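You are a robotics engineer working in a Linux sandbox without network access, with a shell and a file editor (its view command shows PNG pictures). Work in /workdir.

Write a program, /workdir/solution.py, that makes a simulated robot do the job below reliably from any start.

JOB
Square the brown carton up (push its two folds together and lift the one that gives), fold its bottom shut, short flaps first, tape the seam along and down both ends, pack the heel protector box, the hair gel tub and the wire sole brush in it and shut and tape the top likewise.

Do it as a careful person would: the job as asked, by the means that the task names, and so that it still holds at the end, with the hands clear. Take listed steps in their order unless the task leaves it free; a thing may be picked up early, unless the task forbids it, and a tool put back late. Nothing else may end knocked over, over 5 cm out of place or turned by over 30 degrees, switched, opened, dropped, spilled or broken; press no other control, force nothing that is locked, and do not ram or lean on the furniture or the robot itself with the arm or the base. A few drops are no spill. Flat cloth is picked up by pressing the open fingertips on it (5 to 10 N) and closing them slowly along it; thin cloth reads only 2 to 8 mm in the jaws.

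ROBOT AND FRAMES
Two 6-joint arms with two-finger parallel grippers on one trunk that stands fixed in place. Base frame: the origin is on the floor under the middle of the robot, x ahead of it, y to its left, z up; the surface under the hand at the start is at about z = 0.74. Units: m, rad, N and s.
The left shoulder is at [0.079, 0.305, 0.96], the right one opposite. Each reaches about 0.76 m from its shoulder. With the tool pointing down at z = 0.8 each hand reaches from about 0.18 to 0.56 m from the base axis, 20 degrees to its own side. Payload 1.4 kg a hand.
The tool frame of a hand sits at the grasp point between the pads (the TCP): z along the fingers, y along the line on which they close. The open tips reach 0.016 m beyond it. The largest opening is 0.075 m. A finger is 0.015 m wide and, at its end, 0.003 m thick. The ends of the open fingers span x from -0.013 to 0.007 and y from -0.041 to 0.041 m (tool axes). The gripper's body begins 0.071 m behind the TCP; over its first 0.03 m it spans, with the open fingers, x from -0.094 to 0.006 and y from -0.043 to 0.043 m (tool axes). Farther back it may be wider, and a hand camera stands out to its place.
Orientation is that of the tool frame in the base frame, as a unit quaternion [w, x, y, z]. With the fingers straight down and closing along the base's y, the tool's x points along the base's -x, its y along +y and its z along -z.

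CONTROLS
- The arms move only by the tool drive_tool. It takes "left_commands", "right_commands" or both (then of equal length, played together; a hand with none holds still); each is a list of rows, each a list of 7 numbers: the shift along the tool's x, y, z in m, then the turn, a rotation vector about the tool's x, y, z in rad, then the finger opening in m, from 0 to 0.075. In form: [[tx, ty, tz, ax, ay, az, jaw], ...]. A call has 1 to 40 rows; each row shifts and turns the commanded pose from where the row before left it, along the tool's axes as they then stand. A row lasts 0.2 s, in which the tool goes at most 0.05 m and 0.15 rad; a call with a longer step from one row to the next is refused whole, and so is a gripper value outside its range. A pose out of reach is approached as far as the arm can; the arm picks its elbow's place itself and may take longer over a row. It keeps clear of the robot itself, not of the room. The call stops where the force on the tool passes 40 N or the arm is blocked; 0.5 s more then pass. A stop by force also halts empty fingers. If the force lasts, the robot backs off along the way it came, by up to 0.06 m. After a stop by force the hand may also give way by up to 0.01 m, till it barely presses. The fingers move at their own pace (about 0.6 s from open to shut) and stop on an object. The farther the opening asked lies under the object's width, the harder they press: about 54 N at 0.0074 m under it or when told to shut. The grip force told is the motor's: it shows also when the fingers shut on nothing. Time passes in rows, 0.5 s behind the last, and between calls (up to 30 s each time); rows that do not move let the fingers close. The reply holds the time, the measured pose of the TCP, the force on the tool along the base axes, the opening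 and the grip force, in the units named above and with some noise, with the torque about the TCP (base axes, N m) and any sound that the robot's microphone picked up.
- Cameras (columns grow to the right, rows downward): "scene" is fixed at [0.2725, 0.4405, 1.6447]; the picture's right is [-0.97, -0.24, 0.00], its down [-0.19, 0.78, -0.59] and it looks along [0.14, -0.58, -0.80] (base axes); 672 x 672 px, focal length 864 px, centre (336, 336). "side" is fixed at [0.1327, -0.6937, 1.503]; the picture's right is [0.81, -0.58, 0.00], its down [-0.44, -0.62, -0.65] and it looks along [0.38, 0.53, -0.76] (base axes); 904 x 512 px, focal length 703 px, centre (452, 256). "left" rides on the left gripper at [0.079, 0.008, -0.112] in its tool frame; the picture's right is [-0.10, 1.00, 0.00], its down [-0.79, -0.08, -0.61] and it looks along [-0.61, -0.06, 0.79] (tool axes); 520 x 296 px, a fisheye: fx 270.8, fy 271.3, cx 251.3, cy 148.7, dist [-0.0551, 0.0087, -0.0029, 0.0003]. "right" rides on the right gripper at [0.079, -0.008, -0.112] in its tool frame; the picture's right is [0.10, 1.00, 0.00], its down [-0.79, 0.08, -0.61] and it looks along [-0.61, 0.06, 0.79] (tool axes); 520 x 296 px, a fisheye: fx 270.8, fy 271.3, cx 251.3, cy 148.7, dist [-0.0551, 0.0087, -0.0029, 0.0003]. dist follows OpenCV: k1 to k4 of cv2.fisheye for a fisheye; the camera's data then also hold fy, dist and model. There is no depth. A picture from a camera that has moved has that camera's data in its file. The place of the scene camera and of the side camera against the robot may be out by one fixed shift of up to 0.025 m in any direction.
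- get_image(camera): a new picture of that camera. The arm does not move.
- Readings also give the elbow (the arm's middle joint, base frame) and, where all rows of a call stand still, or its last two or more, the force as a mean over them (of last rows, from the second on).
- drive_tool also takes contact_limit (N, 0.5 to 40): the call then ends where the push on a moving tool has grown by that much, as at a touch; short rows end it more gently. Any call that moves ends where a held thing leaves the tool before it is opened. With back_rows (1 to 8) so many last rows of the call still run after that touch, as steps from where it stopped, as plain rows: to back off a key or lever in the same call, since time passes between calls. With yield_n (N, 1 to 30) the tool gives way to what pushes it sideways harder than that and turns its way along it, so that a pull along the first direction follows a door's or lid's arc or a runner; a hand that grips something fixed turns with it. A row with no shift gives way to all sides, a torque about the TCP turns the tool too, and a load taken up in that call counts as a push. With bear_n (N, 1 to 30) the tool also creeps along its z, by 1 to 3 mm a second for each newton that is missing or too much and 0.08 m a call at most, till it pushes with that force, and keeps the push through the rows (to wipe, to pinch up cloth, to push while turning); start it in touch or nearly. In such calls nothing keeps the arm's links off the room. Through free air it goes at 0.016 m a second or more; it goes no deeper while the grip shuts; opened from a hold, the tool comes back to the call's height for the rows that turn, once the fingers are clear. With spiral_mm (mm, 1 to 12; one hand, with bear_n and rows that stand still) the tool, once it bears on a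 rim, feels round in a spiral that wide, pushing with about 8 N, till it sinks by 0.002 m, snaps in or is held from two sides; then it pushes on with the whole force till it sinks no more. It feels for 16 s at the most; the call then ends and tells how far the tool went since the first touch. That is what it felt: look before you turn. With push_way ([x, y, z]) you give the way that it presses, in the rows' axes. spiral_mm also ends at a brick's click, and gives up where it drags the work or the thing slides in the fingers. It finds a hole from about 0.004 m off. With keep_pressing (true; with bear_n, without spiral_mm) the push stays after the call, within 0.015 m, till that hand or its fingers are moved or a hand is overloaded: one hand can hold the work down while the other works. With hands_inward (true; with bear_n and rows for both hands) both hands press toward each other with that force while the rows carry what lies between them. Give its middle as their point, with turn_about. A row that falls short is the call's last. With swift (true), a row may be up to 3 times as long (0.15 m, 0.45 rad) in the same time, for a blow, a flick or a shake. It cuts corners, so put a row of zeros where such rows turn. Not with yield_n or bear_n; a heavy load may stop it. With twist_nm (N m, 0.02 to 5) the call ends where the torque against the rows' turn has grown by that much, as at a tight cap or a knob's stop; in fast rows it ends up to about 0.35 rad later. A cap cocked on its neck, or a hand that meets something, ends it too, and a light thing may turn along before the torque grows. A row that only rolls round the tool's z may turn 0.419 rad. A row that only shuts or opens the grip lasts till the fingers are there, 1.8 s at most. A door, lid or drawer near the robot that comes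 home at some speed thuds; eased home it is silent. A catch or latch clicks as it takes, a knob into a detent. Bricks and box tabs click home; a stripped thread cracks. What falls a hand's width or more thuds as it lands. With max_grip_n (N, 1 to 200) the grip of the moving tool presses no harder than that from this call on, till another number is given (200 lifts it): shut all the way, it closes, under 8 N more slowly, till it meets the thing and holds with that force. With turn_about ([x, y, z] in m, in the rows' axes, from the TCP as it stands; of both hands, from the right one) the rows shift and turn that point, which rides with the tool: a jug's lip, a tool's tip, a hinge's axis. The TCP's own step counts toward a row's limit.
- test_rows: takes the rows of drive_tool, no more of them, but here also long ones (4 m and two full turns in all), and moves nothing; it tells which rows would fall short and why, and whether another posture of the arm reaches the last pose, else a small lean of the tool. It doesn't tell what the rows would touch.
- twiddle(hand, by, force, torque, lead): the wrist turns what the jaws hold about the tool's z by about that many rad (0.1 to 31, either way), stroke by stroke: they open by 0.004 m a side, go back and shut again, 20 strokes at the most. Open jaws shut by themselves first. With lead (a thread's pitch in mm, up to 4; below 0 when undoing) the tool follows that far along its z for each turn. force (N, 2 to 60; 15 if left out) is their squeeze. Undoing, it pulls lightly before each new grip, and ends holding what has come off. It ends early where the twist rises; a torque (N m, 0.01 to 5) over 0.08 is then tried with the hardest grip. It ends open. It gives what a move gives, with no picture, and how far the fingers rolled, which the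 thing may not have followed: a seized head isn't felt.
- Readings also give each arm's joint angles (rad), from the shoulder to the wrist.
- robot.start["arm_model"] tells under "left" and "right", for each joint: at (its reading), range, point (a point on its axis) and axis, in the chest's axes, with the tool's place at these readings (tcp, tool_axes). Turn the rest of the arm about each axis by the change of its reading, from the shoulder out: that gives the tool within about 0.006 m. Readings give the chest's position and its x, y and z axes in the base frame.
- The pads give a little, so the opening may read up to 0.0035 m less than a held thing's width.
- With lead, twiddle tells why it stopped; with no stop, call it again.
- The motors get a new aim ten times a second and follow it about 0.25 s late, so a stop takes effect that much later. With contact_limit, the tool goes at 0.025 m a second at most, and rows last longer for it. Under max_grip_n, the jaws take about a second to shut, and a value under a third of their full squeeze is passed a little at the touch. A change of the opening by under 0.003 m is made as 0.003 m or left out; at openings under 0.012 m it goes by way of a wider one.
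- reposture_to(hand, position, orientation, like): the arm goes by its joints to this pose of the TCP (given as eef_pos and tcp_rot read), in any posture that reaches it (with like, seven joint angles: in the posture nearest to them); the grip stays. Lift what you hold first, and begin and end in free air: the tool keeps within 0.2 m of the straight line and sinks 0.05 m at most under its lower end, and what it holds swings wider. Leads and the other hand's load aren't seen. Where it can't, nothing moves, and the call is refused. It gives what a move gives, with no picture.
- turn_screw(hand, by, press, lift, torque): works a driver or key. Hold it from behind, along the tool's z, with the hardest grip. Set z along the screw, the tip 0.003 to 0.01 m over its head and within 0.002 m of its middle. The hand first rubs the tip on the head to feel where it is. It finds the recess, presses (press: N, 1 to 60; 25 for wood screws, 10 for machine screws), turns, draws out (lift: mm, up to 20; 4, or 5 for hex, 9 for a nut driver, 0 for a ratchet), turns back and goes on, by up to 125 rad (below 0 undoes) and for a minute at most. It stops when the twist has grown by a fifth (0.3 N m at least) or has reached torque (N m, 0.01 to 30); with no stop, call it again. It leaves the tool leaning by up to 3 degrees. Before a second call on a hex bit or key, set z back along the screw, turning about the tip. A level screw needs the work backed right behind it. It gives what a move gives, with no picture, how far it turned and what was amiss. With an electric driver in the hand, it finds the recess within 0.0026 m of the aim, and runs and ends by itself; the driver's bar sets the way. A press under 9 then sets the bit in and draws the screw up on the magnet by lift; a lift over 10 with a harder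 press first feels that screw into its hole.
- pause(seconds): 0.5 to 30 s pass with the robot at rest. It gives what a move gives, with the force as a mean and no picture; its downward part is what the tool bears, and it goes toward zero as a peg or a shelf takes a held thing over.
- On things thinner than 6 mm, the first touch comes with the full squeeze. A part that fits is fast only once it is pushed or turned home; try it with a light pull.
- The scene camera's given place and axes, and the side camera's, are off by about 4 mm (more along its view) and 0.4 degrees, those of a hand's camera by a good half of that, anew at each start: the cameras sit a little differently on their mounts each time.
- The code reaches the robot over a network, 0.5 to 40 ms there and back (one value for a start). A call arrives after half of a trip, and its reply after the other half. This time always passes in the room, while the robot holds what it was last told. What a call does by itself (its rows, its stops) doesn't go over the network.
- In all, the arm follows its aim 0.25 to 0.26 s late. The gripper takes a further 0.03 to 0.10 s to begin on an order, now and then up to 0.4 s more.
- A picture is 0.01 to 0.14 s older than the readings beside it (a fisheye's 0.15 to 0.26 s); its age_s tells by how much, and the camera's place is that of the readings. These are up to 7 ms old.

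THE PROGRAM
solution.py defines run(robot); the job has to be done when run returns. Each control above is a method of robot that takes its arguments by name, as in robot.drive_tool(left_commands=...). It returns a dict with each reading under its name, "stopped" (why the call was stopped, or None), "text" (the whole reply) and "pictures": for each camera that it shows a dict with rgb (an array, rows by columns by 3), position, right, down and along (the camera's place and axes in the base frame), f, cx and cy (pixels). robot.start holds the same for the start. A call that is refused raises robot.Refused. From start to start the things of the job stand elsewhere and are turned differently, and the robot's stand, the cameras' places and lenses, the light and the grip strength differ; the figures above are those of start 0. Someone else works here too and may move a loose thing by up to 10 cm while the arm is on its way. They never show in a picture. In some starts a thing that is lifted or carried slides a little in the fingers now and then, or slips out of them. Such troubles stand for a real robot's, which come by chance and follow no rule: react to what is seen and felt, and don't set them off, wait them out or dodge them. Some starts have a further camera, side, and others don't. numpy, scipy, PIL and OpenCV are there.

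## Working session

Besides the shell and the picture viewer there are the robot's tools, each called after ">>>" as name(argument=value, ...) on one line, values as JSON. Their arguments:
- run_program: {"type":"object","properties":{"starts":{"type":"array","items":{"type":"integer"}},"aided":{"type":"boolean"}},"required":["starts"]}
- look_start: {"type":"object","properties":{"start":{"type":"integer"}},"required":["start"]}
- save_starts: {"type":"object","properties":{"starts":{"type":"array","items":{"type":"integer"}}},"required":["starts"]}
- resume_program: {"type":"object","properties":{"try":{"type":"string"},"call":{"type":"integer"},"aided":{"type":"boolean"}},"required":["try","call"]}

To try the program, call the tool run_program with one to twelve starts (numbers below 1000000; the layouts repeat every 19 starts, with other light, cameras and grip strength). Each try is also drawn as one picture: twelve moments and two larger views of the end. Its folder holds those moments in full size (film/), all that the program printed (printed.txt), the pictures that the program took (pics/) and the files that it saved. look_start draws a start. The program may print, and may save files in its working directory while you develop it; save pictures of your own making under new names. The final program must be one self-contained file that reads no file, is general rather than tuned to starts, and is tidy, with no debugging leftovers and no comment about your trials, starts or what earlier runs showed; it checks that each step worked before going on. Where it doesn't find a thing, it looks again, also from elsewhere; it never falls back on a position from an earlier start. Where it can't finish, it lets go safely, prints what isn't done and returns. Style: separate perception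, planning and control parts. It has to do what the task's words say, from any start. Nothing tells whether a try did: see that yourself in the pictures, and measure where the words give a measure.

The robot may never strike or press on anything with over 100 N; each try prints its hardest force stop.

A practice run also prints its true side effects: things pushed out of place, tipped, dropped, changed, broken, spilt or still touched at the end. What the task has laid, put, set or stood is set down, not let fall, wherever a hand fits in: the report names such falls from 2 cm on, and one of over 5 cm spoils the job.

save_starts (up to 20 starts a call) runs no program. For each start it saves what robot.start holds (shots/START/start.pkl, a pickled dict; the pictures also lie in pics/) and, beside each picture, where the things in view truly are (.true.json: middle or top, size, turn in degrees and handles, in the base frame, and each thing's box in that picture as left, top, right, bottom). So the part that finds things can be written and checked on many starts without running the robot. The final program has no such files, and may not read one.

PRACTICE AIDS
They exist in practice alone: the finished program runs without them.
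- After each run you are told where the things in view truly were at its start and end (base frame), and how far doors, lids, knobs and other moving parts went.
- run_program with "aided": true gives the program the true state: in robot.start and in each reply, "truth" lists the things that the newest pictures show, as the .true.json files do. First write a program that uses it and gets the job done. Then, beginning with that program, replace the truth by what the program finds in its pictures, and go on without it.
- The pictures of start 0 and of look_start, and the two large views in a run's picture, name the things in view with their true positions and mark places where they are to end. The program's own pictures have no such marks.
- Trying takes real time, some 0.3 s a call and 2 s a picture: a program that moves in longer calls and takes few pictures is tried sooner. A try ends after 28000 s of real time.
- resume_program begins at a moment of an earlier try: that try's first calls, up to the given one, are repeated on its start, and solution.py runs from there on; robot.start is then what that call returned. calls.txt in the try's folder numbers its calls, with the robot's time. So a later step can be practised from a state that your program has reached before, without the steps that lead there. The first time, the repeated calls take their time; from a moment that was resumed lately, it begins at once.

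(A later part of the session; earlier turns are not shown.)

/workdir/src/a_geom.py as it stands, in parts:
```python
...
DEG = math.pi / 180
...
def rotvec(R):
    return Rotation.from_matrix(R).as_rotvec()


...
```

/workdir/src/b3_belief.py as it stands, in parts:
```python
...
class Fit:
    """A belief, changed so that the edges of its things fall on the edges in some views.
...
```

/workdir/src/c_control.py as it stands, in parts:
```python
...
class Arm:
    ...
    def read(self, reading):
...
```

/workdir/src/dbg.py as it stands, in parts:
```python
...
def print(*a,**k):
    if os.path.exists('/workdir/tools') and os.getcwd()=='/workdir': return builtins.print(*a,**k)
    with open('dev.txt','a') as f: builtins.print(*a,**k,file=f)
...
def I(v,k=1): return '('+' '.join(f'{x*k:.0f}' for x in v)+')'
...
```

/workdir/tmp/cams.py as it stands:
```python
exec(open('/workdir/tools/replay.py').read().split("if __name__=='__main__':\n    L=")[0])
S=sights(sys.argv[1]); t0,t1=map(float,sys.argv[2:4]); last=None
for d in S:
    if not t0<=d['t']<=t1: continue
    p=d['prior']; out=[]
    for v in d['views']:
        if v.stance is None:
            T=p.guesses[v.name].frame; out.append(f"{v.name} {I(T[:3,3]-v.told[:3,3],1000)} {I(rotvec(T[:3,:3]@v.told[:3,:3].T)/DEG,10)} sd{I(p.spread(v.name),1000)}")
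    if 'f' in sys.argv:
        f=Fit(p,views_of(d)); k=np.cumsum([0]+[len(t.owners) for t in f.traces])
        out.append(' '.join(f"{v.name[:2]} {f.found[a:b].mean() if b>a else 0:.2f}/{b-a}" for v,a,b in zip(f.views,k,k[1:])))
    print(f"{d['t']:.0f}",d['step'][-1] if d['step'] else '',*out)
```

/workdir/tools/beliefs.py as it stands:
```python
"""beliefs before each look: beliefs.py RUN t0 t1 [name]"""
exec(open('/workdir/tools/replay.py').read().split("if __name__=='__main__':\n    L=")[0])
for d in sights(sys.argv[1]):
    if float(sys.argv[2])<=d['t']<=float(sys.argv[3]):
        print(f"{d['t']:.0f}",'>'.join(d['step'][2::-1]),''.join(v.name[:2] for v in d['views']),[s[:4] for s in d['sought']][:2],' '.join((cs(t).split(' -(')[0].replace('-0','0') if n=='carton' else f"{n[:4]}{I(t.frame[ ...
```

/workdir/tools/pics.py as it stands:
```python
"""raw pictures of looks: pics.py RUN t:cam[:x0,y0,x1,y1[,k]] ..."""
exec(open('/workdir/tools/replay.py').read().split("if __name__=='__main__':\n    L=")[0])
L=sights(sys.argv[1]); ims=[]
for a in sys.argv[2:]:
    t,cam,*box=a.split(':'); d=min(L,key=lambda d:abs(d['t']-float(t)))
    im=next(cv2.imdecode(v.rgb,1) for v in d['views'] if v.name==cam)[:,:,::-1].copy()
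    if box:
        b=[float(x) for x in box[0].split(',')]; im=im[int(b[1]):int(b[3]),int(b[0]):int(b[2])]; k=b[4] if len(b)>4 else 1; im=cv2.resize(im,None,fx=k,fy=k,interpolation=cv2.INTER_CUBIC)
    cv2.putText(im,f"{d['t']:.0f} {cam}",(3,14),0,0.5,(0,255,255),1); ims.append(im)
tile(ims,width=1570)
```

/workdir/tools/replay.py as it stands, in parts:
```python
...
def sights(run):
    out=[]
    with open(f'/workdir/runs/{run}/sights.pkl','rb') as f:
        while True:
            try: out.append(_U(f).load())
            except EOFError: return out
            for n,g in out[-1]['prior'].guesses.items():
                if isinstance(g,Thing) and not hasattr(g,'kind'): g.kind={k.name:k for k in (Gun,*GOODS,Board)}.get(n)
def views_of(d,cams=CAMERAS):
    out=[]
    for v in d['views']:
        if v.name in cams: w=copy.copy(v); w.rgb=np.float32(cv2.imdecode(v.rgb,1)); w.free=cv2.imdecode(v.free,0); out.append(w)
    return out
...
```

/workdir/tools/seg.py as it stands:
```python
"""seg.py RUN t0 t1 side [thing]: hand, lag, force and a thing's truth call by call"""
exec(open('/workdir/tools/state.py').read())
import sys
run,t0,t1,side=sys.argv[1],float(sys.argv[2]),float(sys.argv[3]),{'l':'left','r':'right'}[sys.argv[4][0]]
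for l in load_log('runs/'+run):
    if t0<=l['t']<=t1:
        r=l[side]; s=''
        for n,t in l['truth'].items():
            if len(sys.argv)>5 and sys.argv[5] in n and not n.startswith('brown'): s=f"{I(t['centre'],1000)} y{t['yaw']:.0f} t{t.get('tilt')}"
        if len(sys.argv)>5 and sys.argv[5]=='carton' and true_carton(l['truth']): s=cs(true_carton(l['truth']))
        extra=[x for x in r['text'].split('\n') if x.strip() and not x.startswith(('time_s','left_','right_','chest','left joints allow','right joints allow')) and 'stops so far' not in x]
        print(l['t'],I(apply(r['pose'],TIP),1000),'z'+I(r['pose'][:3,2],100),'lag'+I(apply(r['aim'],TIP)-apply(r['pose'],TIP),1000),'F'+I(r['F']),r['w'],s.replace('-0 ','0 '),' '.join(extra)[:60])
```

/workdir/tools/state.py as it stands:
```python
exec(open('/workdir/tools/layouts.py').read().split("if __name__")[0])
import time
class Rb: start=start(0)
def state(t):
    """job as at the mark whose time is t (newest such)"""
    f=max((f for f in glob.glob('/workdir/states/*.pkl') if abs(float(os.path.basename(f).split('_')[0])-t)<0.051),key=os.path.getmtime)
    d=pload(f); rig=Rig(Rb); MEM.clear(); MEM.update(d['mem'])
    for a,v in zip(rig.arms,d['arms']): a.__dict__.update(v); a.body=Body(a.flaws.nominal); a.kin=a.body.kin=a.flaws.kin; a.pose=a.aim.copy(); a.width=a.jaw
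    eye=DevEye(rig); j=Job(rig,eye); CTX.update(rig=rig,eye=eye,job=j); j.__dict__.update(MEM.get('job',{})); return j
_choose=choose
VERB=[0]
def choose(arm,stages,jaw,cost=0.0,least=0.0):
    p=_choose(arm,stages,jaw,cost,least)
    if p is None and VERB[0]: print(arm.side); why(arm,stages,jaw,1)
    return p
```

```bash
cd /workdir; sed -i "s/if 'f' in sys.argv:/if 'f' in sys.argv and p.things():/" tmp/cams.py; python3 tmp/cams.py 119_start118 0 760 f 2>&1 | cut -c1-220
```

```text
6 run scene (0 0 0) (0 0 0) sd(12 12 12 7 7 7) side (0 0 0) (0 0 0) sd(12 12 12 7 7 7)
11 do scene (0 0 0) (0 0 0) sd(12 12 12 7 7 7) side (0 0 0) (0 0 0) sd(12 12 12 7 7 7)
21 do scene (-3 24 13) (4 -1 2) sd(6 5 8 6 7 6) side (-1 -14 -16) (1 -2 -3) sd(5 3 2 2 4 5) sc 0.01/34 si 0.69/543 le 0.65/387 ri 0.56/345
28 do scene (-3 25 13) (4 -1 2) sd(6 5 8 6 7 6) side (-3 -13 -16) (1 -2 -2) sd(4 3 2 2 3 5) sc 0.04/613 si 0.68/585 le 0.61/255 ri 0.70/452
46 do scene (-17 28 29) (-9 -1 8) sd(4 3 4 4 4 4) side (-3 -10 -16) (0 -2 -3) sd(4 3 1 1 3 4) sc 0.10/584 si 0.68/584 le 0.61/256 ri 0.59/203
67 achieve scene (-19 28 29) (-9 -2 6) sd(4 3 3 3 4 4) side (-2 -9 -17) (-0 -2 -3) sd(4 2 1 1 2 4) sc 0.56/246 si 0.61/610 ri 0.32/284
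82 do scene (-19 27 28) (-8 -2 7) sd(4 3 2 3 4 4) side (-3 -8 -17) (-0 -2 -3) sd(4 2 1 1 2 4) sc 0.52/241 si 0.62/589 ri 0.35/190
95 do scene (-18 27 28) (-8 -1 7) sd(4 3 2 2 3 4) side (-4 -8 -17) (-0 -2 -3) sd(4 2 1 1 2 4) sc 0.22/127 si 0.64/584 ri 0.41/343
122 achieve scene (-18 27 28) (-8 -1 7) sd(3 3 2 2 3 4) side (-3 -8 -17) (-0 -2 -3) sd(3 2 1 1 2 4) sc 0.12/389 si 0.69/650 le 0.69/282 ri 0.75/129
154 inspect scene (-19 27 28) (-8 -1 7) sd(3 2 2 2 3 4) side (-5 -8 -17) (0 -3 -3) sd(3 2 1 1 2 3) sc 0.06/513 si 0.71/561 le 0.68/245 ri 0.71/425
179 achieve scene (-20 27 28) (-9 -2 7) sd(3 2 2 2 3 4) side (-5 -8 -17) (0 -2 -2) sd(3 2 1 1 2 3) sc 0.04/308 si 0.72/612 le 0.69/196 ri 0.64/360
195 inspect scene (-21 28 28) (-9 -2 7) sd(3 2 2 2 3 4) side (-5 -8 -16) (0 -2 -2) sd(3 2 1 1 2 3) sc 0.11/507 si 0.67/512 le 0.65/228 ri 0.64/451
219 achieve scene (-20 27 27) (-8 -2 7) sd(3 2 2 2 3 4) side (-4 -8 -16) (0 -2 -3) sd(3 2 1 1 1 3) sc 0.14/198 si 0.67/448 le 0.64/311 ri 0.53/269
266 inspect scene (-19 27 26) (-8 -3 7) sd(3 2 2 2 3 3) side (-5 -8 -16) (0 -2 -2) sd(3 2 1 1 1 3) sc 0.07/555 si 0.68/592 le 0.68/294 ri 0.57/430
294 achieve scene (-17 27 27) (-8 -1 7) sd(3 2 2 2 2 3) side (-5 -8 -16) (0 -2 -3) sd(3 2 1 1 1 3) sc 0.02/17 si 0.73/757 le 0.80/268
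313 inspect scene (-17 27 27) (-8 -1 8) sd(3 2 2 2 2 3) side (-6 -8 -16) (0 -2 -2) sd(3 2 1 1 1 3) sc 0.04/59 si 0.70/757 le 0.61/291 ri 0.53/313
323 shut scene (-16 26 27) (-7 -0 8) sd(3 2 2 2 2 3) side (-6 -8 -16) (0 -2 -2) sd(3 2 1 1 1 3) sc 0.08/507 si 0.71/666 le 0.61/669 ri 0.51/236
356 shut scene (-16 27 28) (-8 -0 8) sd(3 2 1 1 2 3) side (-6 -8 -16) (0 -2 -2) sd(3 2 1 1 1 3) sc 0.08/465 si 0.67/641 le 0.56/504 ri 0.02/42
409 inspect scene (-15 27 28) (-8 0 8) sd(3 2 1 1 2 3) side (-6 -8 -16) (0 -2 -2) sd(3 2 1 1 1 3) sc 0.08/31 si 0.66/774 le 0.51/338 ri 0.51/305
416 shut scene (-15 27 28) (-8 0 8) sd(3 2 1 1 2 3) side (-6 -8 -16) (0 -2 -2) sd(3 2 1 1 1 3) sc 0.08/32 si 0.67/782 le 0.42/337
423 in_place scene (-15 27 28) (-8 0 8) sd(3 2 1 1 2 3) side (-6 -8 -16) (0 -2 -2) sd(3 2 1 1 1 3) sc 0.07/33 si 0.67/765 le 0.36/292 ri 0.53/302
454 inspect scene (-15 27 28) (-8 0 8) sd(3 2 1 1 2 3) side (-6 -8 -16) (0 -2 -2) sd(3 2 1 1 1 3) sc 0.07/50 si 0.67/838 le 0.53/321 ri 0.56/361
459 shut scene (-15 27 28) (-8 0 8) sd(3 2 1 1 2 3) side (-6 -8 -16) (0 -2 -2) sd(3 2 1 1 1 3) sc 0.07/52 si 0.68/602 le 0.48/339
476 inspect scene (-15 27 28) (-8 0 8) sd(3 2 1 1 2 3) side (-6 -8 -16) (0 -2 -2) sd(3 2 1 1 1 3) sc 0.09/38 si 0.67/828 le 0.49/326 ri 0.56/365
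482 shut scene (-15 27 28) (-8 0 8) sd(3 2 1 1 2 3) side (-6 -8 -16) (0 -2 -2) sd(3 2 1 1 1 3) sc 0.09/39 si 0.67/783 le 0.33/233
509 inspect scene (-15 27 28) (-8 0 8) sd(3 2 1 1 2 3) side (-6 -8 -16) (0 -2 -2) sd(3 2 1 1 1 3) sc 0.04/68 si 0.69/843 le 0.51/316 ri 0.57/371
520 shut scene (-15 27 28) (-8 0 8) sd(3 2 1 1 2 3) side (-6 -8 -16) (0 -2 -2) sd(3 2 0 1 1 3) sc 0.09/568 si 0.65/695 ri 0.74/120
534 in_place scene (-15 27 28) (-8 0 8) sd(3 2 1 1 2 3) side (-6 -8 -16) (0 -2 -2) sd(3 2 0 1 1 3) sc 0.10/619 si 0.66/688 ri 0.55/141
555 shut scene (-15 27 27) (-8 0 8) sd(3 2 1 1 2 3) side (-6 -7 -16) (1 -2 -2) sd(3 2 0 1 1 3) sc 0.09/547 si 0.59/780 le 0.37/241
581 shut scene (-15 26 27) (-7 0 9) sd(3 2 1 1 2 3) side (-6 -7 -16) (1 -2 -2) sd(3 2 0 1 1 3) sc 0.04/538 si 0.61/716 le 0.32/331 ri 0.00/0
603 shut scene (-15 26 27) (-7 0 9) sd(3 2 1 1 2 3) side (-6 -7 -16) (1 -2 -2) sd(3 2 0 1 1 3) sc 0.06/720 si 0.59/875 le 0.33/381 ri 0.38/130
652 in_place scene (-15 26 27) (-7 0 9) sd(3 2 1 1 2 3) side (-6 -7 -16) (1 -2 -2) sd(3 2 0 1 1 3) sc 0.08/579 si 0.62/567 le 0.59/217 ri 0.71/97
711 in_place scene (-14 26 27) (-7 0 9) sd(3 2 1 1 2 3) side (-6 -8 -16) (1 -2 -2) sd(3 2 0 1 1 3) sc 0.05/484 si 0.51/645 ri 0.28/135
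730 inspect scene (-15 25 27) (-7 0 8) sd(2 2 1 1 2 3) side (-6 -8 -16) (0 -2 -3) sd(3 2 0 1 1 3) sc 0.13/545 si 0.51/647 le 0.49/248 ri 0.26/428
745 inspect scene (-14 25 27) (-7 1 9) sd(2 2 1 1 1 3) side (-6 -9 -16) (0 -2 -3) sd(3 2 0 1 1 3) sc 0.14/533 si 0.60/641 le 0.51/245 ri 0.33/443
758 inspect scene (-14 25 27) (-7 1 9) sd(2 2 1 1 1 3) side (-6 -9 -16) (0 -2 -3) sd(3 2 0 0 1 3) sc 0.13/554 si 0.60/615 le 0.50/242 ri 0.30/231
```

```bash
cd /workdir; cat > tmp/cams2.py <<'E'
exec(open('/workdir/tools/replay.py').read().split("if __name__=='__main__':\n    L=")[0])
for r in sys.argv[1:]:
    S=sights(r); d=[d for d in S if len(d['views'])>2 or d is S[-1]][-1]
    p=d['prior']; out=[]
    for v in d['views']:
        if v.stance is None:
            T=p.guesses[v.name].frame; out.append(f"{v.name} {I(T[:3,3]-v.told[:3,3],1000)} {I(rotvec(T[:3,:3]@v.told[:3,:3].T)/DEG,10)}")
    f=Fit(p,views_of(d)); k=np.cumsum([0]+[len(t.owners) for t in f.traces])
    out.append(' '.join(f"{v.name[:2]} {f.found[a:b].mean() if b>a else 0:.2f}/{b-a}" for v,a,b in zip(f.views,k,k[1:])))
    print(r,*out,flush=True)
E
python3 tmp/cams2.py $(ls runs | grep "^119_\|^118_") 2>&1 | cut -c1-220
```

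```text
118_start105 scene (-1 4 -13) (-3 -3 1) side (-2 5 -6) (4 4 0) sc 0.55/561 si 0.67/559 le 0.73/214 ri 0.62/335
118_start107 scene (-8 0 -9) (1 1 -1) side (-4 0 -8) (4 0 -1) sc 0.58/585 si 0.67/324 ri 0.42/302
118_start109 scene (7 -9 -19) (3 -0 -2) side (12 -5 -18) (2 2 1) sc 0.60/512 si 0.54/508 le 0.58/201 ri 0.66/29
118_start110 scene (5 -6 -9) (2 -1 1) side (3 -7 -13) (-1 -2 -0) sc 0.59/426 si 0.66/191 ri 0.51/397
118_start111 scene (11 -15 -13) (2 -2 -1) side (3 -8 -12) (-2 -1 1) sc 0.59/480 si 0.53/526 ri 0.40/394
118_start112 scene (-12 6 -12) (2 -4 -3) side (-7 5 -10) (1 -3 -0) sc 0.62/272 si 0.59/447 ri 0.41/363
118_start113 scene (2 -6 -0) (2 6 -4) side (-5 -4 -4) (-1 -1 -0) sc 0.62/450 si 0.61/239 ri 0.43/277
118_start116 scene (-6 -4 -16) (2 -2 -1) side (2 -8 -8) (2 2 0) sc 0.58/345 si 0.60/331 ri 0.50/400
119_start117 scene (-3 12 -15) (-2 6 2) side (-0 13 -12) (-0 0 -1) sc 0.47/599 si 0.58/512 ri 0.42/253
119_start118 scene (-8 19 25) (-5 3 12) side (-7 -9 -15) (1 -2 -2) sc 0.02/451 si 0.60/694 le 0.51/100
119_start119 scene (-1 0 -6) (-2 -3 -1) side (5 7 -4) (2 2 1) sc 0.62/632 si 0.61/304 ri 0.45/306
119_start120 scene (-13 -2 2) (2 -5 3) side (4 10 -7) (-2 1 2) sc 0.61/495 si 0.55/561 ri 0.37/274
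119_start121 scene (-0 5 -6) (-2 -0 0) side (10 6 -4) (-1 -1 -2) sc 0.50/198 si 0.67/403 ri 0.40/333
119_start122 scene (4 10 -10) (0 0 -2) side (3 2 -7) (1 0 2) sc 0.65/678 si 0.64/361 le 0.50/244 ri 0.55/270
119_start123 scene (7 5 -21) (-3 -1 -2) side (9 3 -12) (0 1 -1) sc 0.52/740 si 0.64/387 ri 0.56/391
119_start124 scene (-3 8 -10) (2 -0 0) side (-3 2 -7) (2 3 -2) sc 0.64/678 si 0.69/316 ri 0.52/308
119_start125 scene (1 -11 -23) (4 0 -4) side (-3 -7 -15) (-4 0 -0) sc 0.56/518 si 0.69/293 ri 0.43/275
119_start126 scene (-2 10 -9) (1 2 -2) side (-12 7 -11) (-2 -0 -3) sc 0.61/422 si 0.64/226 ri 0.34/325
119_start127 scene (0 10 -7) (-3 2 -3) side (1 12 -18) (-2 2 -2) sc 0.64/223 si 0.29/185 le 0.32/538 ri 0.22/20
119_start128 scene (6 -6 -21) (4 0 0) side (12 -6 -15) (-0 2 -1) sc 0.54/621 si 0.62/259 ri 0.38/359
```

```bash
cd /workdir; grep -v "^ *$" runs/119_start122/dev.txt | sed -n '/Done: squaring/,/t416/p' | cut -c1-170 | head -40; python3 tools/pics.py 119_start122 300:scene 330:scene 330:right 345:right 360:right; cp tmp/a.png tmp/a1.png; grep -n "FALLEN" -B2 -A12 src/b1_things.py | sed -n 1,70p; grep -n "class FlippedGun" -A16 src/b1_things.py
```

```text
<t128.0 c121> Done: squaring the carton up
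place (440 -210 -56)
carry left c(440 -210 854) yaw-56 z(0 0 100) sk6 +(-1 -1 1 2) -(-1 -1 -0 -0) (0.43, 0.0274, 0.0283)
[carried] ?
<t156.0 c144> [both] ?
[sheared] ?
[square] ?
[turned] ?
[braced] ?
[pinched 0.0243] ?
[creased] ?
<t214.0 c196> [trapped] ?
<t253.7 c234> [rolled] ?
<t274.9 c252> took gun 0.022
[clamp] ?
A step did not work: stopped in row 30 (right hand): the held thing left the tool; the commanded pose is now the measured one
   @t317.1 shut>tape>approach>travel>move>_logged>follow 
[again] ?
<t335.1 c305> A step did not work: the gun is not found
   @t400.4 shut>tape>move_gun>find 
[again] ?
<t416.3 c377> A step did not work: the gun is not found
283-              *(Block(pose((-0.036, 0.0045 * s, 0.007), rot(Z * 5.5 * DEG * s)), (0.067, 0.0135, 0.014), WOOD) for s in (1, -1))])
284-GOODS = (BOX, TUB, BRUSH)
285:FALLEN = {good.name: [good.rolled(degrees) for degrees in ways] for good, ways in zip(GOODS, ((0, 90), (0, 90, 180), (0, 90, 180, 270)))}
286:FALLEN[Gun.name] = [Gun, FlippedGun]
231:class FlippedGun(Gun):
232-    """The tape gun as it may lie after a fall, with its side plate up. It is gripped so lightly that it can swing."""
233-
234-    level, fallen, squeeze, heavy_at = TABLE + 0.026, True, 12, vec(-0.098, 0.0177, 0)
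235-    parts, hull = ([part.moved(pose(R=rot(X * math.pi))) for part in these] for these in (HeldGun.parts, Gun.hull))
236-
237-
238-class Board:
239-    """What the goods lie on."""
240-
241-    name, level, fallen = "board", TABLE, False
242-    parts = hull = [Block(pose(Z * 0.004), (0.17, 0.22, 0.008), SLATE)]
243-
244-
245-class Good:
246-    """A thing to be packed: origin in the middle of its underside, x along its length.
247-
```

View /workdir/tmp/a1.png

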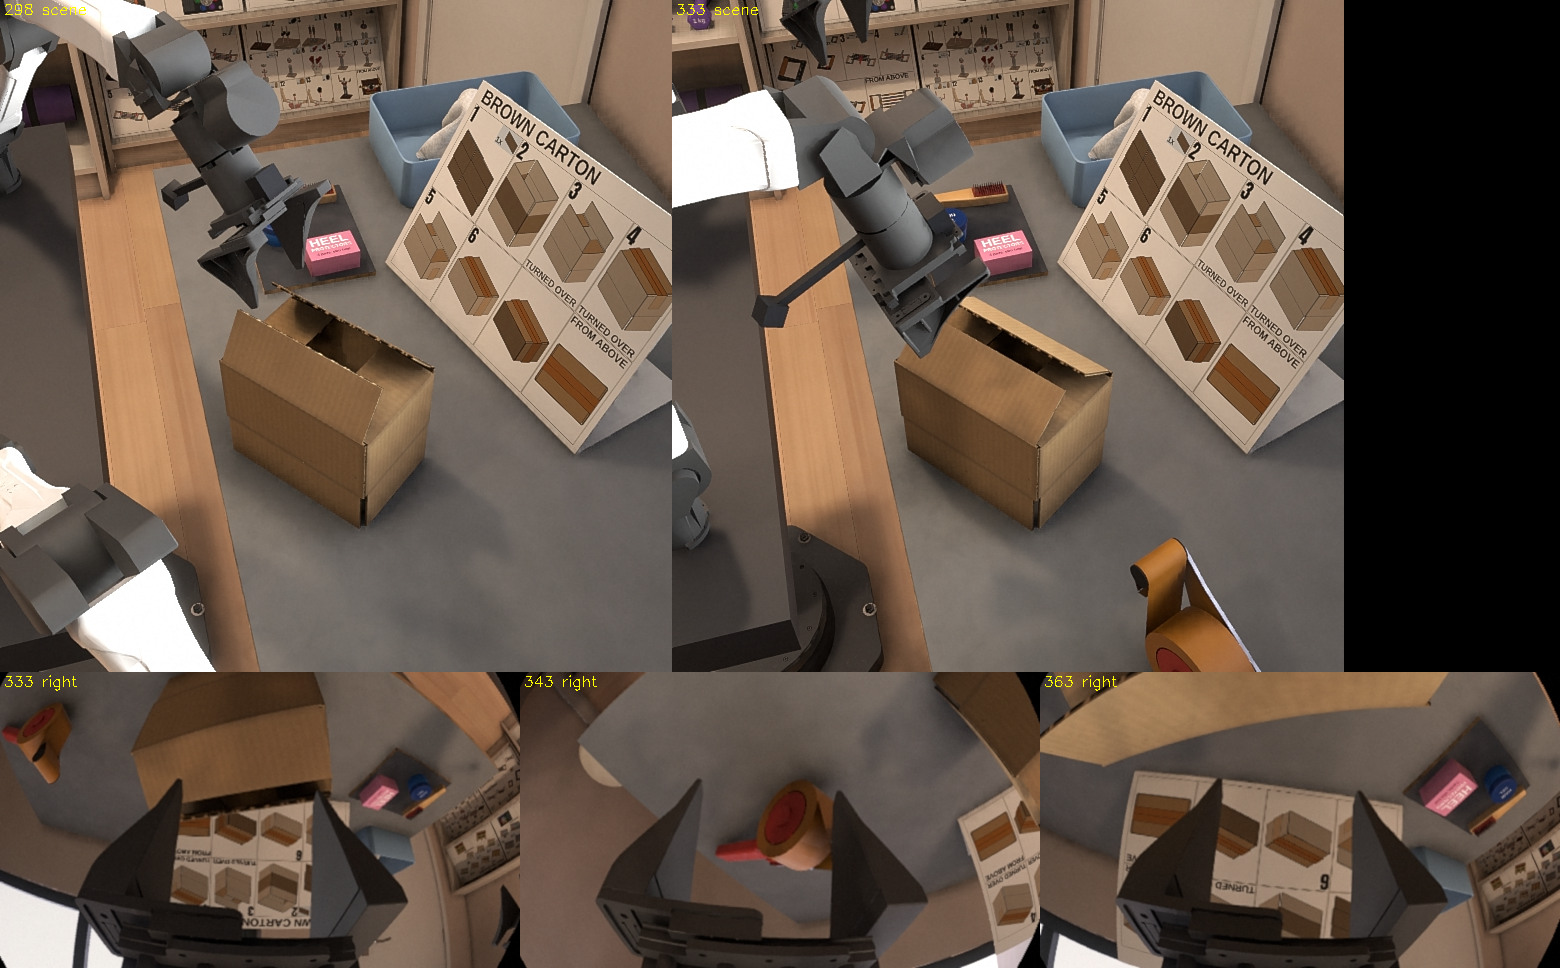

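```bash
cd /workdir; cat src/c_control.py; python3 tools/seg.py 119_start122 278 320 r 2>&1 | cut -c1-200 | tail -40
```

```text
# =============================================================================
# Control
# =============================================================================

ROW_TIME, MAX_ROWS = 0.2, 40
STIFFNESS = vec(80, 80, 80, 10, 10, 10)  # N m per rad, from the shoulder to the wrist
LEVERS = vec(0.5, 0.5, 0.35, 0.25, 0.19, 0.06)  # about how far the fingertips are from each joint's axis
FINGERTIP = vec(0, 0, 0.016)
NO_FORCE = np.zeros(3)
# An arm that ends a call much farther from its command counts as blocked: in a firm push, and in a light one.
MAX_STRAIN, LIGHT_STRAIN = 0.114, 0.085


class Trouble(Exception):
    """A step that did not work."""


class OutOfReach(Trouble):
    """A step that cannot be done where the thing now is."""


class Arm:
    """One arm: its model, its last reading, its true pose by that, the pose aimed at and the pose that it was told for it."""

    def __init__(self, side, reading, model):
        self.side = side
        self.flaws = Flaws(Kinematics(model[side], np.array(reading["chest position"])))
        self.body = Body(self.flaws.nominal)
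        self.kin = self.body.kin = self.flaws.kin
        self.carry()
        self.read(reading)
        self.aim, self.told, self.adrift = self.pose, self.reading, False
        self.push = NO_FORCE  # the force that the working point of the tool is to exert
        self.trim = np.zeros(6)  # what is added to the joints against friction and unforeseen loads
        self.jaw = OPEN if self.width > OPEN - 0.003 else self.width

    def read(self, reading):
        w, x, y, z = reading[self.side + "_tcp_rot"]
        self.reading = pose(reading[self.side + "_eef_pos"], Rotation.from_quat([x, y, z, w]).as_matrix())
        self.force = np.array(reading.get(self.side + "_mean force", reading[self.side + "_ft_force"]))
        self.moment = np.array(reading[self.side + "_moment"])
        self.width = reading[self.side + "_grip_width"]
        self.q = np.array(reading[self.side + "_joint angles"])[[0, 1, 3, 4, 5, 6]]
        self.stance = self.q, self.kin.burden(self.q, self.weight_at, self.weight)
        self.pose = self.flaws.true(self.reading, *self.stance)

    def calibrate(self, flaws):
        """Take a better guess at the arm's flaws; the arm itself stays where it is."""
        before, self.flaws, self.kin, self.body.kin = self.pose, flaws, flaws.kin, flaws.kin
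        self.pose = flaws.true(self.reading, *self.stance)
        self.aim = self.pose @ inverse(before) @ self.aim

    def carry(self, cargo=np.zeros((0, 4)), weight=0.0, weight_at=np.zeros(3)):
        """Note what the hand holds: its balls, its weight and where that acts."""
        self.cargo, self.weight, self.weight_at, self.point = cargo, weight, weight_at, FINGERTIP

    def relax(self):
        """Aim at where the hand is."""
        self.aim, self.push, self.trim = self.pose, NO_FORCE, np.zeros(6)

    @property
    def lag(self):
        """From where the working point is to where it is aimed, leaving out the way in which it pushes."""
        lag = apply(self.aim, self.point) - apply(self.pose, self.point)
        return lag - self.push * (self.push @ lag) / max(self.push @ self.push, 1e-9)

    def give(self, T, push):
        """The posture at a pose, and how far its soft joints give way under the load and the push."""
        q = self.kin.joints(T)
        torque = sum((force[..., None, :] @ self.kin.jacobian(q, apply(T, point))[..., :3, :])[..., 0, :]
                     for point, force in ((self.point, push), (self.weight_at, Z * self.weight)))
        return q, torque / STIFFNESS

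    def loaded(self, T, push, strain=MAX_STRAIN):
        """The pose to tell so that the soft arm stands at T while it bears its load and pushes."""
        q, give = self.give(T, push)
        behind = (T if gap(T, self.pose)[0] < 0.04 else self.aim)[:3, 3] - self.pose[:3, 3]
        motors = q - self.flaws.sag * self.kin.burden(q, self.weight_at, self.weight)
        shares = np.arange(25, -1, -1)[:, None] / 25
        told = self.flaws.nominal.forward(motors + shares * (give + self.trim)) @ inverse(self.kin.forward(q)) @ T
        bearable = np.linalg.norm(told[:, :3, 3] - told[-1, :3, 3] + behind, axis=1) < strain
        return told[bearable.argmax() if bearable.any() else -1]

    def retrim(self, most, gain=0.8, evenly=False):
        """Make up for what the arm trails behind its aim, with about so many newtons at most: in each joint, or evenly in all."""
        limit = most * LEVERS / STIFFNESS
        wanted = shifted(self.aim, apply(self.pose, self.point) + self.lag - apply(self.aim, self.point))
        trim = self.trim + gain * (self.kin.joints(wanted) - self.kin.joints(self.pose))
        self.trim = trim / max(1, np.abs(trim / limit).max()) if evenly else np.clip(trim, -limit, limit)

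    def margin(self, T, push=NO_FORCE):
        """How far (rad) the arm stays from its limits at a pose, and at the pose that it is told for that."""
        q, give = self.give(T, push)
        return np.minimum(self.kin.margin(T), self.kin.slack(q + give))

    def held(self, jaw=None):
        """The balls that ride on the tool: its cargo, then the hand."""
        return np.vstack([self.cargo, self.body.hand(max(self.jaw, self.width) if jaw is None else jaw)])

    def claim(self, path=None, jaw=None):
        """The room that the arm takes from the other one along a path: truly, and as the robot reckons it."""
        held, stances = self.held(jaw), [self.give(*stage) for stage in path or [(self.aim, self.push)]]
        return np.hstack([(self.body.balls(q, held), self.body.reckoned(q + give, held)) for q, give in stances])


class Rig:
    """The robot, driven by tool poses in the base frame. A stage is a pose, or a pose and a push."""

    def __init__(self, robot, model=None):
        self.robot = robot
        self.left, self.right = self.arms = [Arm(s, robot.start, model or robot.start["arm_model"]) for s in SIDES]
        self.reply, self.sounds = robot.start, []

    def note(self, reply):
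        """Take in a reply: its readings and the sounds that it tells of."""
        self.reply = reply
        self.sounds += re.findall(r"\w+", " ".join(re.findall(r"heard:(.*)", reply["text"])))
        for arm in self.arms:
            arm.read(reply)
        return reply

    def follow(self, paths, jaws=None, speed=0.15, spin=0.6, strain=MAX_STRAIN, **options):
        """Lead the arms through their lists of stages, in step. Returns why it stopped just short of the end, or None."""
        jaws, paths = jaws or {}, dict(paths)
        for a in self.arms:
            if a.adrift:
                self._take_over(a)
                paths.setdefault(a, [(a.aim, a.push)])
        arms = [a for a in self.arms if a in paths or a in jaws]
        steps = {a: [(a.aim, a.push, a.told)] for a in arms}
        stages = max([len(p) for p in paths.values()] + [1])
        for i in range(stages):
            goals, most = {}, strain if i == stages - 1 else MAX_STRAIN
            for a in arms:
                stage = paths[a][min(i, len(paths[a]) - 1)] if a in paths else (a.aim, a.push)
                aim, push = stage if isinstance(stage, tuple) else (stage, NO_FORCE)
                goals[a] = (aim, push, a.loaded(aim, push, most) if a in paths else a.told)
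            gaps = [gap(steps[a][-1][2], goals[a][2]) for a in arms]
            count = max(1, *(math.ceil(max(d / speed, r / spin) / ROW_TIME - 1e-6) for d, r in gaps))
            for a in arms:
                start, goal = steps[a][-1], goals[a]
                steps[a] += [(blend(start[0], goal[0], s), (1 - s) * start[1] + s * goal[1], blend(start[2], goal[2], s))
                             for s in np.arange(1, count + 1) / count]
        for a in arms:
            a.jaw = float(np.clip(jaws.get(a, a.jaw), SHUT, OPEN))
        for first in range(0, len(steps[arms[0]]) - 1, MAX_ROWS):
            parts = {a: steps[a][first:first + MAX_ROWS + 1] for a in arms}
            rows = {a.side + "_commands": [self._row(A[2], B[2], a.jaw) for A, B in zip(p, p[1:])]
                    for a, p in parts.items()}
            reply = self.note(self.robot.drive_tool(**rows, **options))
            stopped = reply["stopped"] or ("out of reach" if "out of reach" in reply["text"] else None)
            for a in arms:
                a.aim, a.push, a.told = steps[a][-1] if stopped else parts[a][-1]
            if stopped:
                for a in self.arms if reply["stopped"] else arms:
                    a.trim, a.adrift = a.trim / 2, True
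                if "force" in stopped or max(gap(a.pose, a.aim)[0] for a in arms) > 0.035:
                    for a in self.arms:
                        a.relax()
                    raise Trouble(stopped)
                return stopped
        return None

    def _take_over(self, arm):
        """After a stop the robot's command for the arm is not known; give it a new one where the arm stands."""
        x, y, z, w = Rotation.from_matrix(arm.reading[:3, :3]).as_quat()
        arm.told, arm.adrift = arm.reading, False
        try:
            self.note(self.robot.reposture_to(hand=arm.side, position=arm.told[:3, 3].tolist(), orientation=[w, x, y, z],
                                              like=np.insert(arm.q, 2, 0.0).tolist()))
        except self.robot.Refused as refusal:
            print("The %s arm keeps the command that it was stopped with: %s" % (arm.side, refusal))

    @staticmethod
    def _row(A, B, jaw):
        step = inverse(A) @ B
        return [float(v) for v in (*step[:3, 3], *rotvec(step[:3, :3]), jaw)]

    def move(self, arm, *path, jaw=None, **options):
        return self.follow({arm: list(path)}, {} if jaw is None else {arm: jaw}, **options)

    def other(self, arm):
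        return self.right if arm is self.left else self.left

    def travel(self, arm, goal, blocks, jaw=None, speed=0.24):
        """Take an arm through free air to a pose, round the blocks and the other arm."""
        arm.trim = np.zeros(6)
        held = arm.held(None if jaw is None else max(jaw, arm.width))
        ends, claim = arm.kin.joints(np.array([arm.aim, goal])), self.other(arm).claim()
        route = (find_route(arm.body, held, Obstacles([*blocks, background(arm.body.balls(ends, held))], claim), *ends)
                 or find_route(arm.body, held, Obstacles(blocks, claim), *ends))
        if route is None:
            raise Trouble("the %s arm has no free way" % arm.side)
        path = []
        for a, b in zip(route, route[1:]):
            count = max(1, math.ceil(np.abs(b - a).max() / 0.02))
            path += [arm.kin.forward(a + (b - a) * k / count) for k in range(1, count + 1)]
        rows = [arm.aim]
        for T, ahead in zip(path, path[1:]):
            far, turn = gap(rows[-1], ahead)
            if max(far / speed, turn / 0.7) > 0.9 * ROW_TIME:
                rows.append(T)
        self.move(arm, *rows[1:], goal, jaw=jaw, speed=speed, spin=0.7)

    def creep(self, paths, most=10.0, jaws=None, near=0.005, tries=3, speed=0.06, **options):
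        """Lead the arms through their stages, catching up at each, so that they keep to the way against resistance."""
        for i in range(max(len(p) for p in paths.values())):
            lags = dict.fromkeys(paths, np.inf)
            for _ in range(tries):
                stopped = self.follow({a: [p[min(i, len(p) - 1)]] for a, p in paths.items()},
                                      {a: j[i] for a, j in (jaws or {}).items()}, speed=speed, **options)
                if stopped:
                    return stopped
                for a in paths:
                    stuck = np.linalg.norm(a.lag) > max(0.7 * lags[a], 0.01)
                    a.retrim(most, 2.0 if stuck else 0.8)
                    lags[a] = np.linalg.norm(a.lag)
                if max(lags.values()) < near:
                    break
        return None

    def settle(self, arm, rounds=2):
        """Take out what the soft arm trails behind its aim in free air."""
        for _ in range(rounds):
            if max(np.multiply(gap(arm.pose, arm.aim), (1, 0.1))) < 0.002:
                break
            arm.retrim(10.0, evenly=True)
            self.move(arm, arm.aim)

    def grip(self, arm, jaw, **options):
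        return self.follow({}, {arm: jaw}, **options)

    def rest(self, seconds=0.5):
        self.note(self.robot.pause(seconds=seconds))
284.1 (336 -699 821) z(24 10 -97) lag(-0 -1 -2) F(-0 2 -1) 0.0749  
284.9 (335 -699 819) z(24 11 -97) lag(-0 -1 -1) F(-1 2 -0) 0.0749  
287.9 (350 -696 752) z(24 10 -97) lag(1 3 -1) F(0 -1 1) 0.0749  
290.2 (351 -693 749) z(24 11 -97) lag(0 -0 1) F(0 -2 -2) 0.0749  
291.4 (351 -692 748) z(23 11 -97) lag(0 -1 2) F(-1 1 0) 0.022  
292.7 (352 -692 783) z(22 11 -97) lag(0 -0 8) F(-0 2 -5) 0.022  
296.5 (351 -693 782) z(22 11 -97) lag(0 -0 8) F(-0 -0 -5) 0.022  
299.3 (352 -693 783) z(22 11 -97) lag(0 -0 8) F(1 0 -5) 0.022  
300.1 (352 -693 783) z(22 11 -97) lag(0 -0 8) F(0 -1 -4) 0.022  
301.0 (352 -693 783) z(22 11 -97) lag(0 -0 8) F(0 0 -5) 0.022  
301.7 (352 -693 783) z(22 11 -97) lag(0 -0 8) F(-1 -0 -5) 0.022  
302.6 (352 -693 783) z(22 11 -97) lag(0 -0 8) F(-1 0 -5) 0.022  
303.4 (352 -693 783) z(22 11 -97) lag(0 -0 8) F(-0 -0 -5) 0.022  
304.6 (352 -693 783) z(22 11 -97) lag(0 -0 8) F(0 -0 -4) 0.022  
305.3 (352 -693 783) z(22 11 -97) lag(0 -0 8) F(-1 -1 -4) 0.022  
306.0 (352 -693 783) z(22 11 -97) lag(0 -0 8) F(-0 0 -4) 0.022  
306.8 (352 -693 783) z(22 11 -97) lag(0 -0 8) F(0 0 -4) 0.022  
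308.1 (352 -693 783) z(22 11 -97) lag(0 -0 8) F(0 -0 -4) 0.022  
```

```bash
cd /workdir; grep -v "^ *$" runs/119_start127/dev.txt | sed -n '/Done: packing the wire/,/t1044/p' | cut -c1-170 | head -50; grep "^place" runs/119_start127/dev.txt; python3 tools/beliefs.py 119_start127 715 1000 cart | cut -c1-150; python3 tools/seg.py 119_start127 728 780 l | cut -c1-150; python3 tools/seg.py 119_start127 750 780 r | cut -c1-150
```

```text
<t725.2 c659> Done: packing the wire sole brush
[both] ?
[sheared] ?
[square] ?
[turned] ?
[braced] ?
A step did not work: stopped in row 1 (left hand): the arm was blocked (arm near the other arm); the commanded pose is now the measured one
   @t775.9 shut>crease_left_flap>work_in>creep>_logged>follow 
[again] ?
<t795.8 c713> [both] ?
[sheared] ?
[square] ?
[turned] ?
[braced] ?
[pinched 0.0367] ?
[creased] ?
<t867.8 c767> [both] ?
[sheared] ?
[square] ?
[turned] ?
[braced] ?
A step did not work: stopped in row 2 (left hand): the arm was blocked (arm near the other arm); the commanded pose is now the measured one
   @t918.6 shut>crease_left_flap>work_in>creep>_logged>follow 
[again] ?
<t938.6 c818> [both] ?
[sheared] ?
[square] ?
[turned] ?
[braced] ?
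A step did not work: stopped in row 3 (left hand): the arm was blocked (arm near the other arm); the commanded pose is now the measured one
   @t983.8 shut>crease_left_flap>work_in>creep>_logged>follow 
[again] ?
<t1003.0 c868> [both] ?
[sheared] ?
[square] ?
[turned] ?
[braced] ?
A step did not work: stopped in row 3 (left hand): the arm was blocked (arm near the other arm); the commanded pose is now the measured one
   @t1044.5 shut>crease_left_flap>work_in>creep>_logged>follow 
place (440 -210 -56)
724 find>search>view scsileri ['cart'] c(460 -235 791) yaw-57 z(0 0 100) sk-1 +(1 -5 0 4)
734 crease_left_flap>brace>reach scsileri [] c(464 -232 791) yaw-59 z(1 1 100) sk-1 +(-2 -5 1 5)
748 crease_left_flap>brace>glance scsileri [] c(470 -220 792) yaw-55 z(0 0 100) sk-1 +(42 -5 1 5)
794 find>search>view scsileri ['cart'] c(475 -199 798) yaw-56 z(-5 4 100) sk-1 +(42 -6 -12 6)
803 crease_left_flap>brace>reach scsileri [] c(494 -217 791) yaw-61 z(1 1 100) sk0 +(2 -4 -2 4)
817 crease_left_flap>brace>glance scsileri [] c(470 -220 792) yaw-55 z(0 0 100) sk0 +(42 -4 -2 4)
866 find>search>view scsileri ['cart'] c(473 -205 796) yaw-55 z(-1 -1 100) sk-1 +(15 -6 85 5)
876 crease_left_flap>brace>reach scsileri [] c(476 -206 791) yaw-54 z(0 0 100) sk-1 +(1 -5 -8 5)
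889 crease_left_flap>brace>glance scsileri [] c(470 -220 792) yaw-55 z(0 0 100) sk-1 +(42 -5 -8 5)
936 find>search>view scsileri ['cart'] c(471 -206 796) yaw-55 z(-4 2 100) sk0 +(42 -5 -8 8)
947 crease_left_flap>brace>reach scsileri [] c(489 -223 791) yaw-59 z(0 1 100) sk-1 +(2 -5 -3 5)
960 crease_left_flap>brace>glance scsileri [] c(470 -220 792) yaw-55 z(0 0 100) sk-1 +(42 -5 -3 5)
730.8 (406 -128 923) z(21 -35 -91) lag(2 -3 -5) F(-8 8 -4) 0.0505  
731.6 (410 -129 917) z(21 -35 -91) lag(-1 -2 1) F(-6 5 -1) 0.0505  
732.3 (408 -132 919) z(21 -35 -91) lag(0 1 -1) F(-2 2 -1) 0.0505  
733.0 (408 -133 918) z(21 -36 -91) lag(-0 2 -0) F(-3 4 -1) 0.0505  
736.7 (408 -136 857) z(21 -35 -91) lag(-1 4 7) F(5 -5 0) 0.0505  
737.9 (409 -137 859) z(20 -35 -91) lag(-1 5 4) F(-0 0 -0) 0.0025  
738.6 (407 -133 860) z(21 -34 -92) lag(-0 5 7) F(5 -5 0) 0.0025  
739.3 (407 -129 860) z(22 -33 -92) lag(-0 4 7) F(2 -3 0) 0.0025  
740.0 (405 -124 861) z(23 -32 -92) lag(1 -0 6) F(3 -5 -1) 0.0025  
741.0 (405 -124 859) z(23 -32 -92) lag(1 -1 5) F(2 -2 0) 0.0025  
741.7 (406 -123 860) z(24 -33 -91) lag(1 -2 5) F(6 -8 0) 0.0025  
744.6 (403 -113 858) z(21 -30 -93) lag(3 -11 6) F(3 2 4) 0.0025  
745.7 (403 -117 858) z(23 -30 -92) lag(3 -7 7) F(1 1 0) 0.0503  
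746.9 (399 -110 895) z(24 -32 -92) lag(-2 -1 6) F(6 -8 -0) 0.0503  
765.5 (370 -56 896) z(-14 -50 -85) lag(-0 1 1) F(3 -2 2) 0.0643  
766.5 (377 -64 870) z(-14 -51 -85) lag(-2 1 -3) F(-0 0 1) 0.0643  
767.4 (385 -74 874) z(-14 -51 -85) lag(-1 -1 -2) F(-3 3 -1) 0.0643  
768.1 (385 -74 873) z(-14 -50 -85) lag(-1 -1 -2) F(-2 3 -1) 0.0643  
769.2 (384 -72 872) z(-15 -50 -86) lag(1 -4 -0) F(0 2 0) 0.0642  
770.2 (384 -76 869) z(-18 -47 -87) lag(10 -14 6) F(-9 11 1) 0.064  
771.1 (385 -79 869) z(-18 -47 -86) lag(9 -11 6) F(-7 9 0) 0.0639  
772.2 (389 -88 867) z(-16 -49 -86) lag(5 -2 7) F(-10 11 -1) 0.0638  
773.1 (394 -93 867) z(-18 -47 -86) lag(10 -12 4) F(-15 16 0) 0.0634  
774.1 (396 -95 868) z(-17 -47 -86) lag(8 -9 4) F(-9 12 3) 0.0633  
775.2 (396 -97 867) z(-17 -48 -86) lag(8 -7 5) F(-7 12 4) 0.0628  
779.6 (386 -87 864) z(-20 -45 -87) lag(2 -2 0) F(2 -1 0) 0.0643  
765.5 (556 -255 892) z(91 14 -40) lag(-12 -3 -26) F(-3 -4 12) 0.0191  
766.5 (556 -255 892) z(91 14 -40) lag(-12 -3 -26) F(-3 -3 12) 0.0191  
767.4 (556 -255 893) z(91 14 -40) lag(-12 -3 -26) F(-3 -6 11) 0.0191  
768.1 (554 -250 899) z(90 12 -42) lag(-10 -8 -32) F(-4 -4 8) 0.0178  
769.2 (544 -255 901) z(87 11 -49) lag(0 -4 -34) F(2 -0 7) 0.0161  
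770.2 (544 -256 900) z(87 11 -49) lag(1 -3 -33) F(1 -1 8) 0.0161  
771.1 (543 -257 898) z(87 10 -48) lag(1 -2 -31) F(2 -1 8) 0.0161  
772.2 (545 -264 899) z(88 8 -47) lag(-1 5 -32) F(3 -3 9) 0.0162  
773.1 (546 -271 902) z(89 4 -46) lag(-2 13 -35) F(4 -4 9) 0.0163  
774.1 (547 -272 903) z(89 4 -46) lag(-2 14 -36) F(5 -5 6) 0.0163  
775.2 (547 -268 907) z(89 6 -46) lag(-3 10 -40) F(9 -9 7) 0.0161  
779.6 (556 -259 932) z(92 10 -38) lag(-1 -6 -5) F(-2 -1 6) 0.0099  
```

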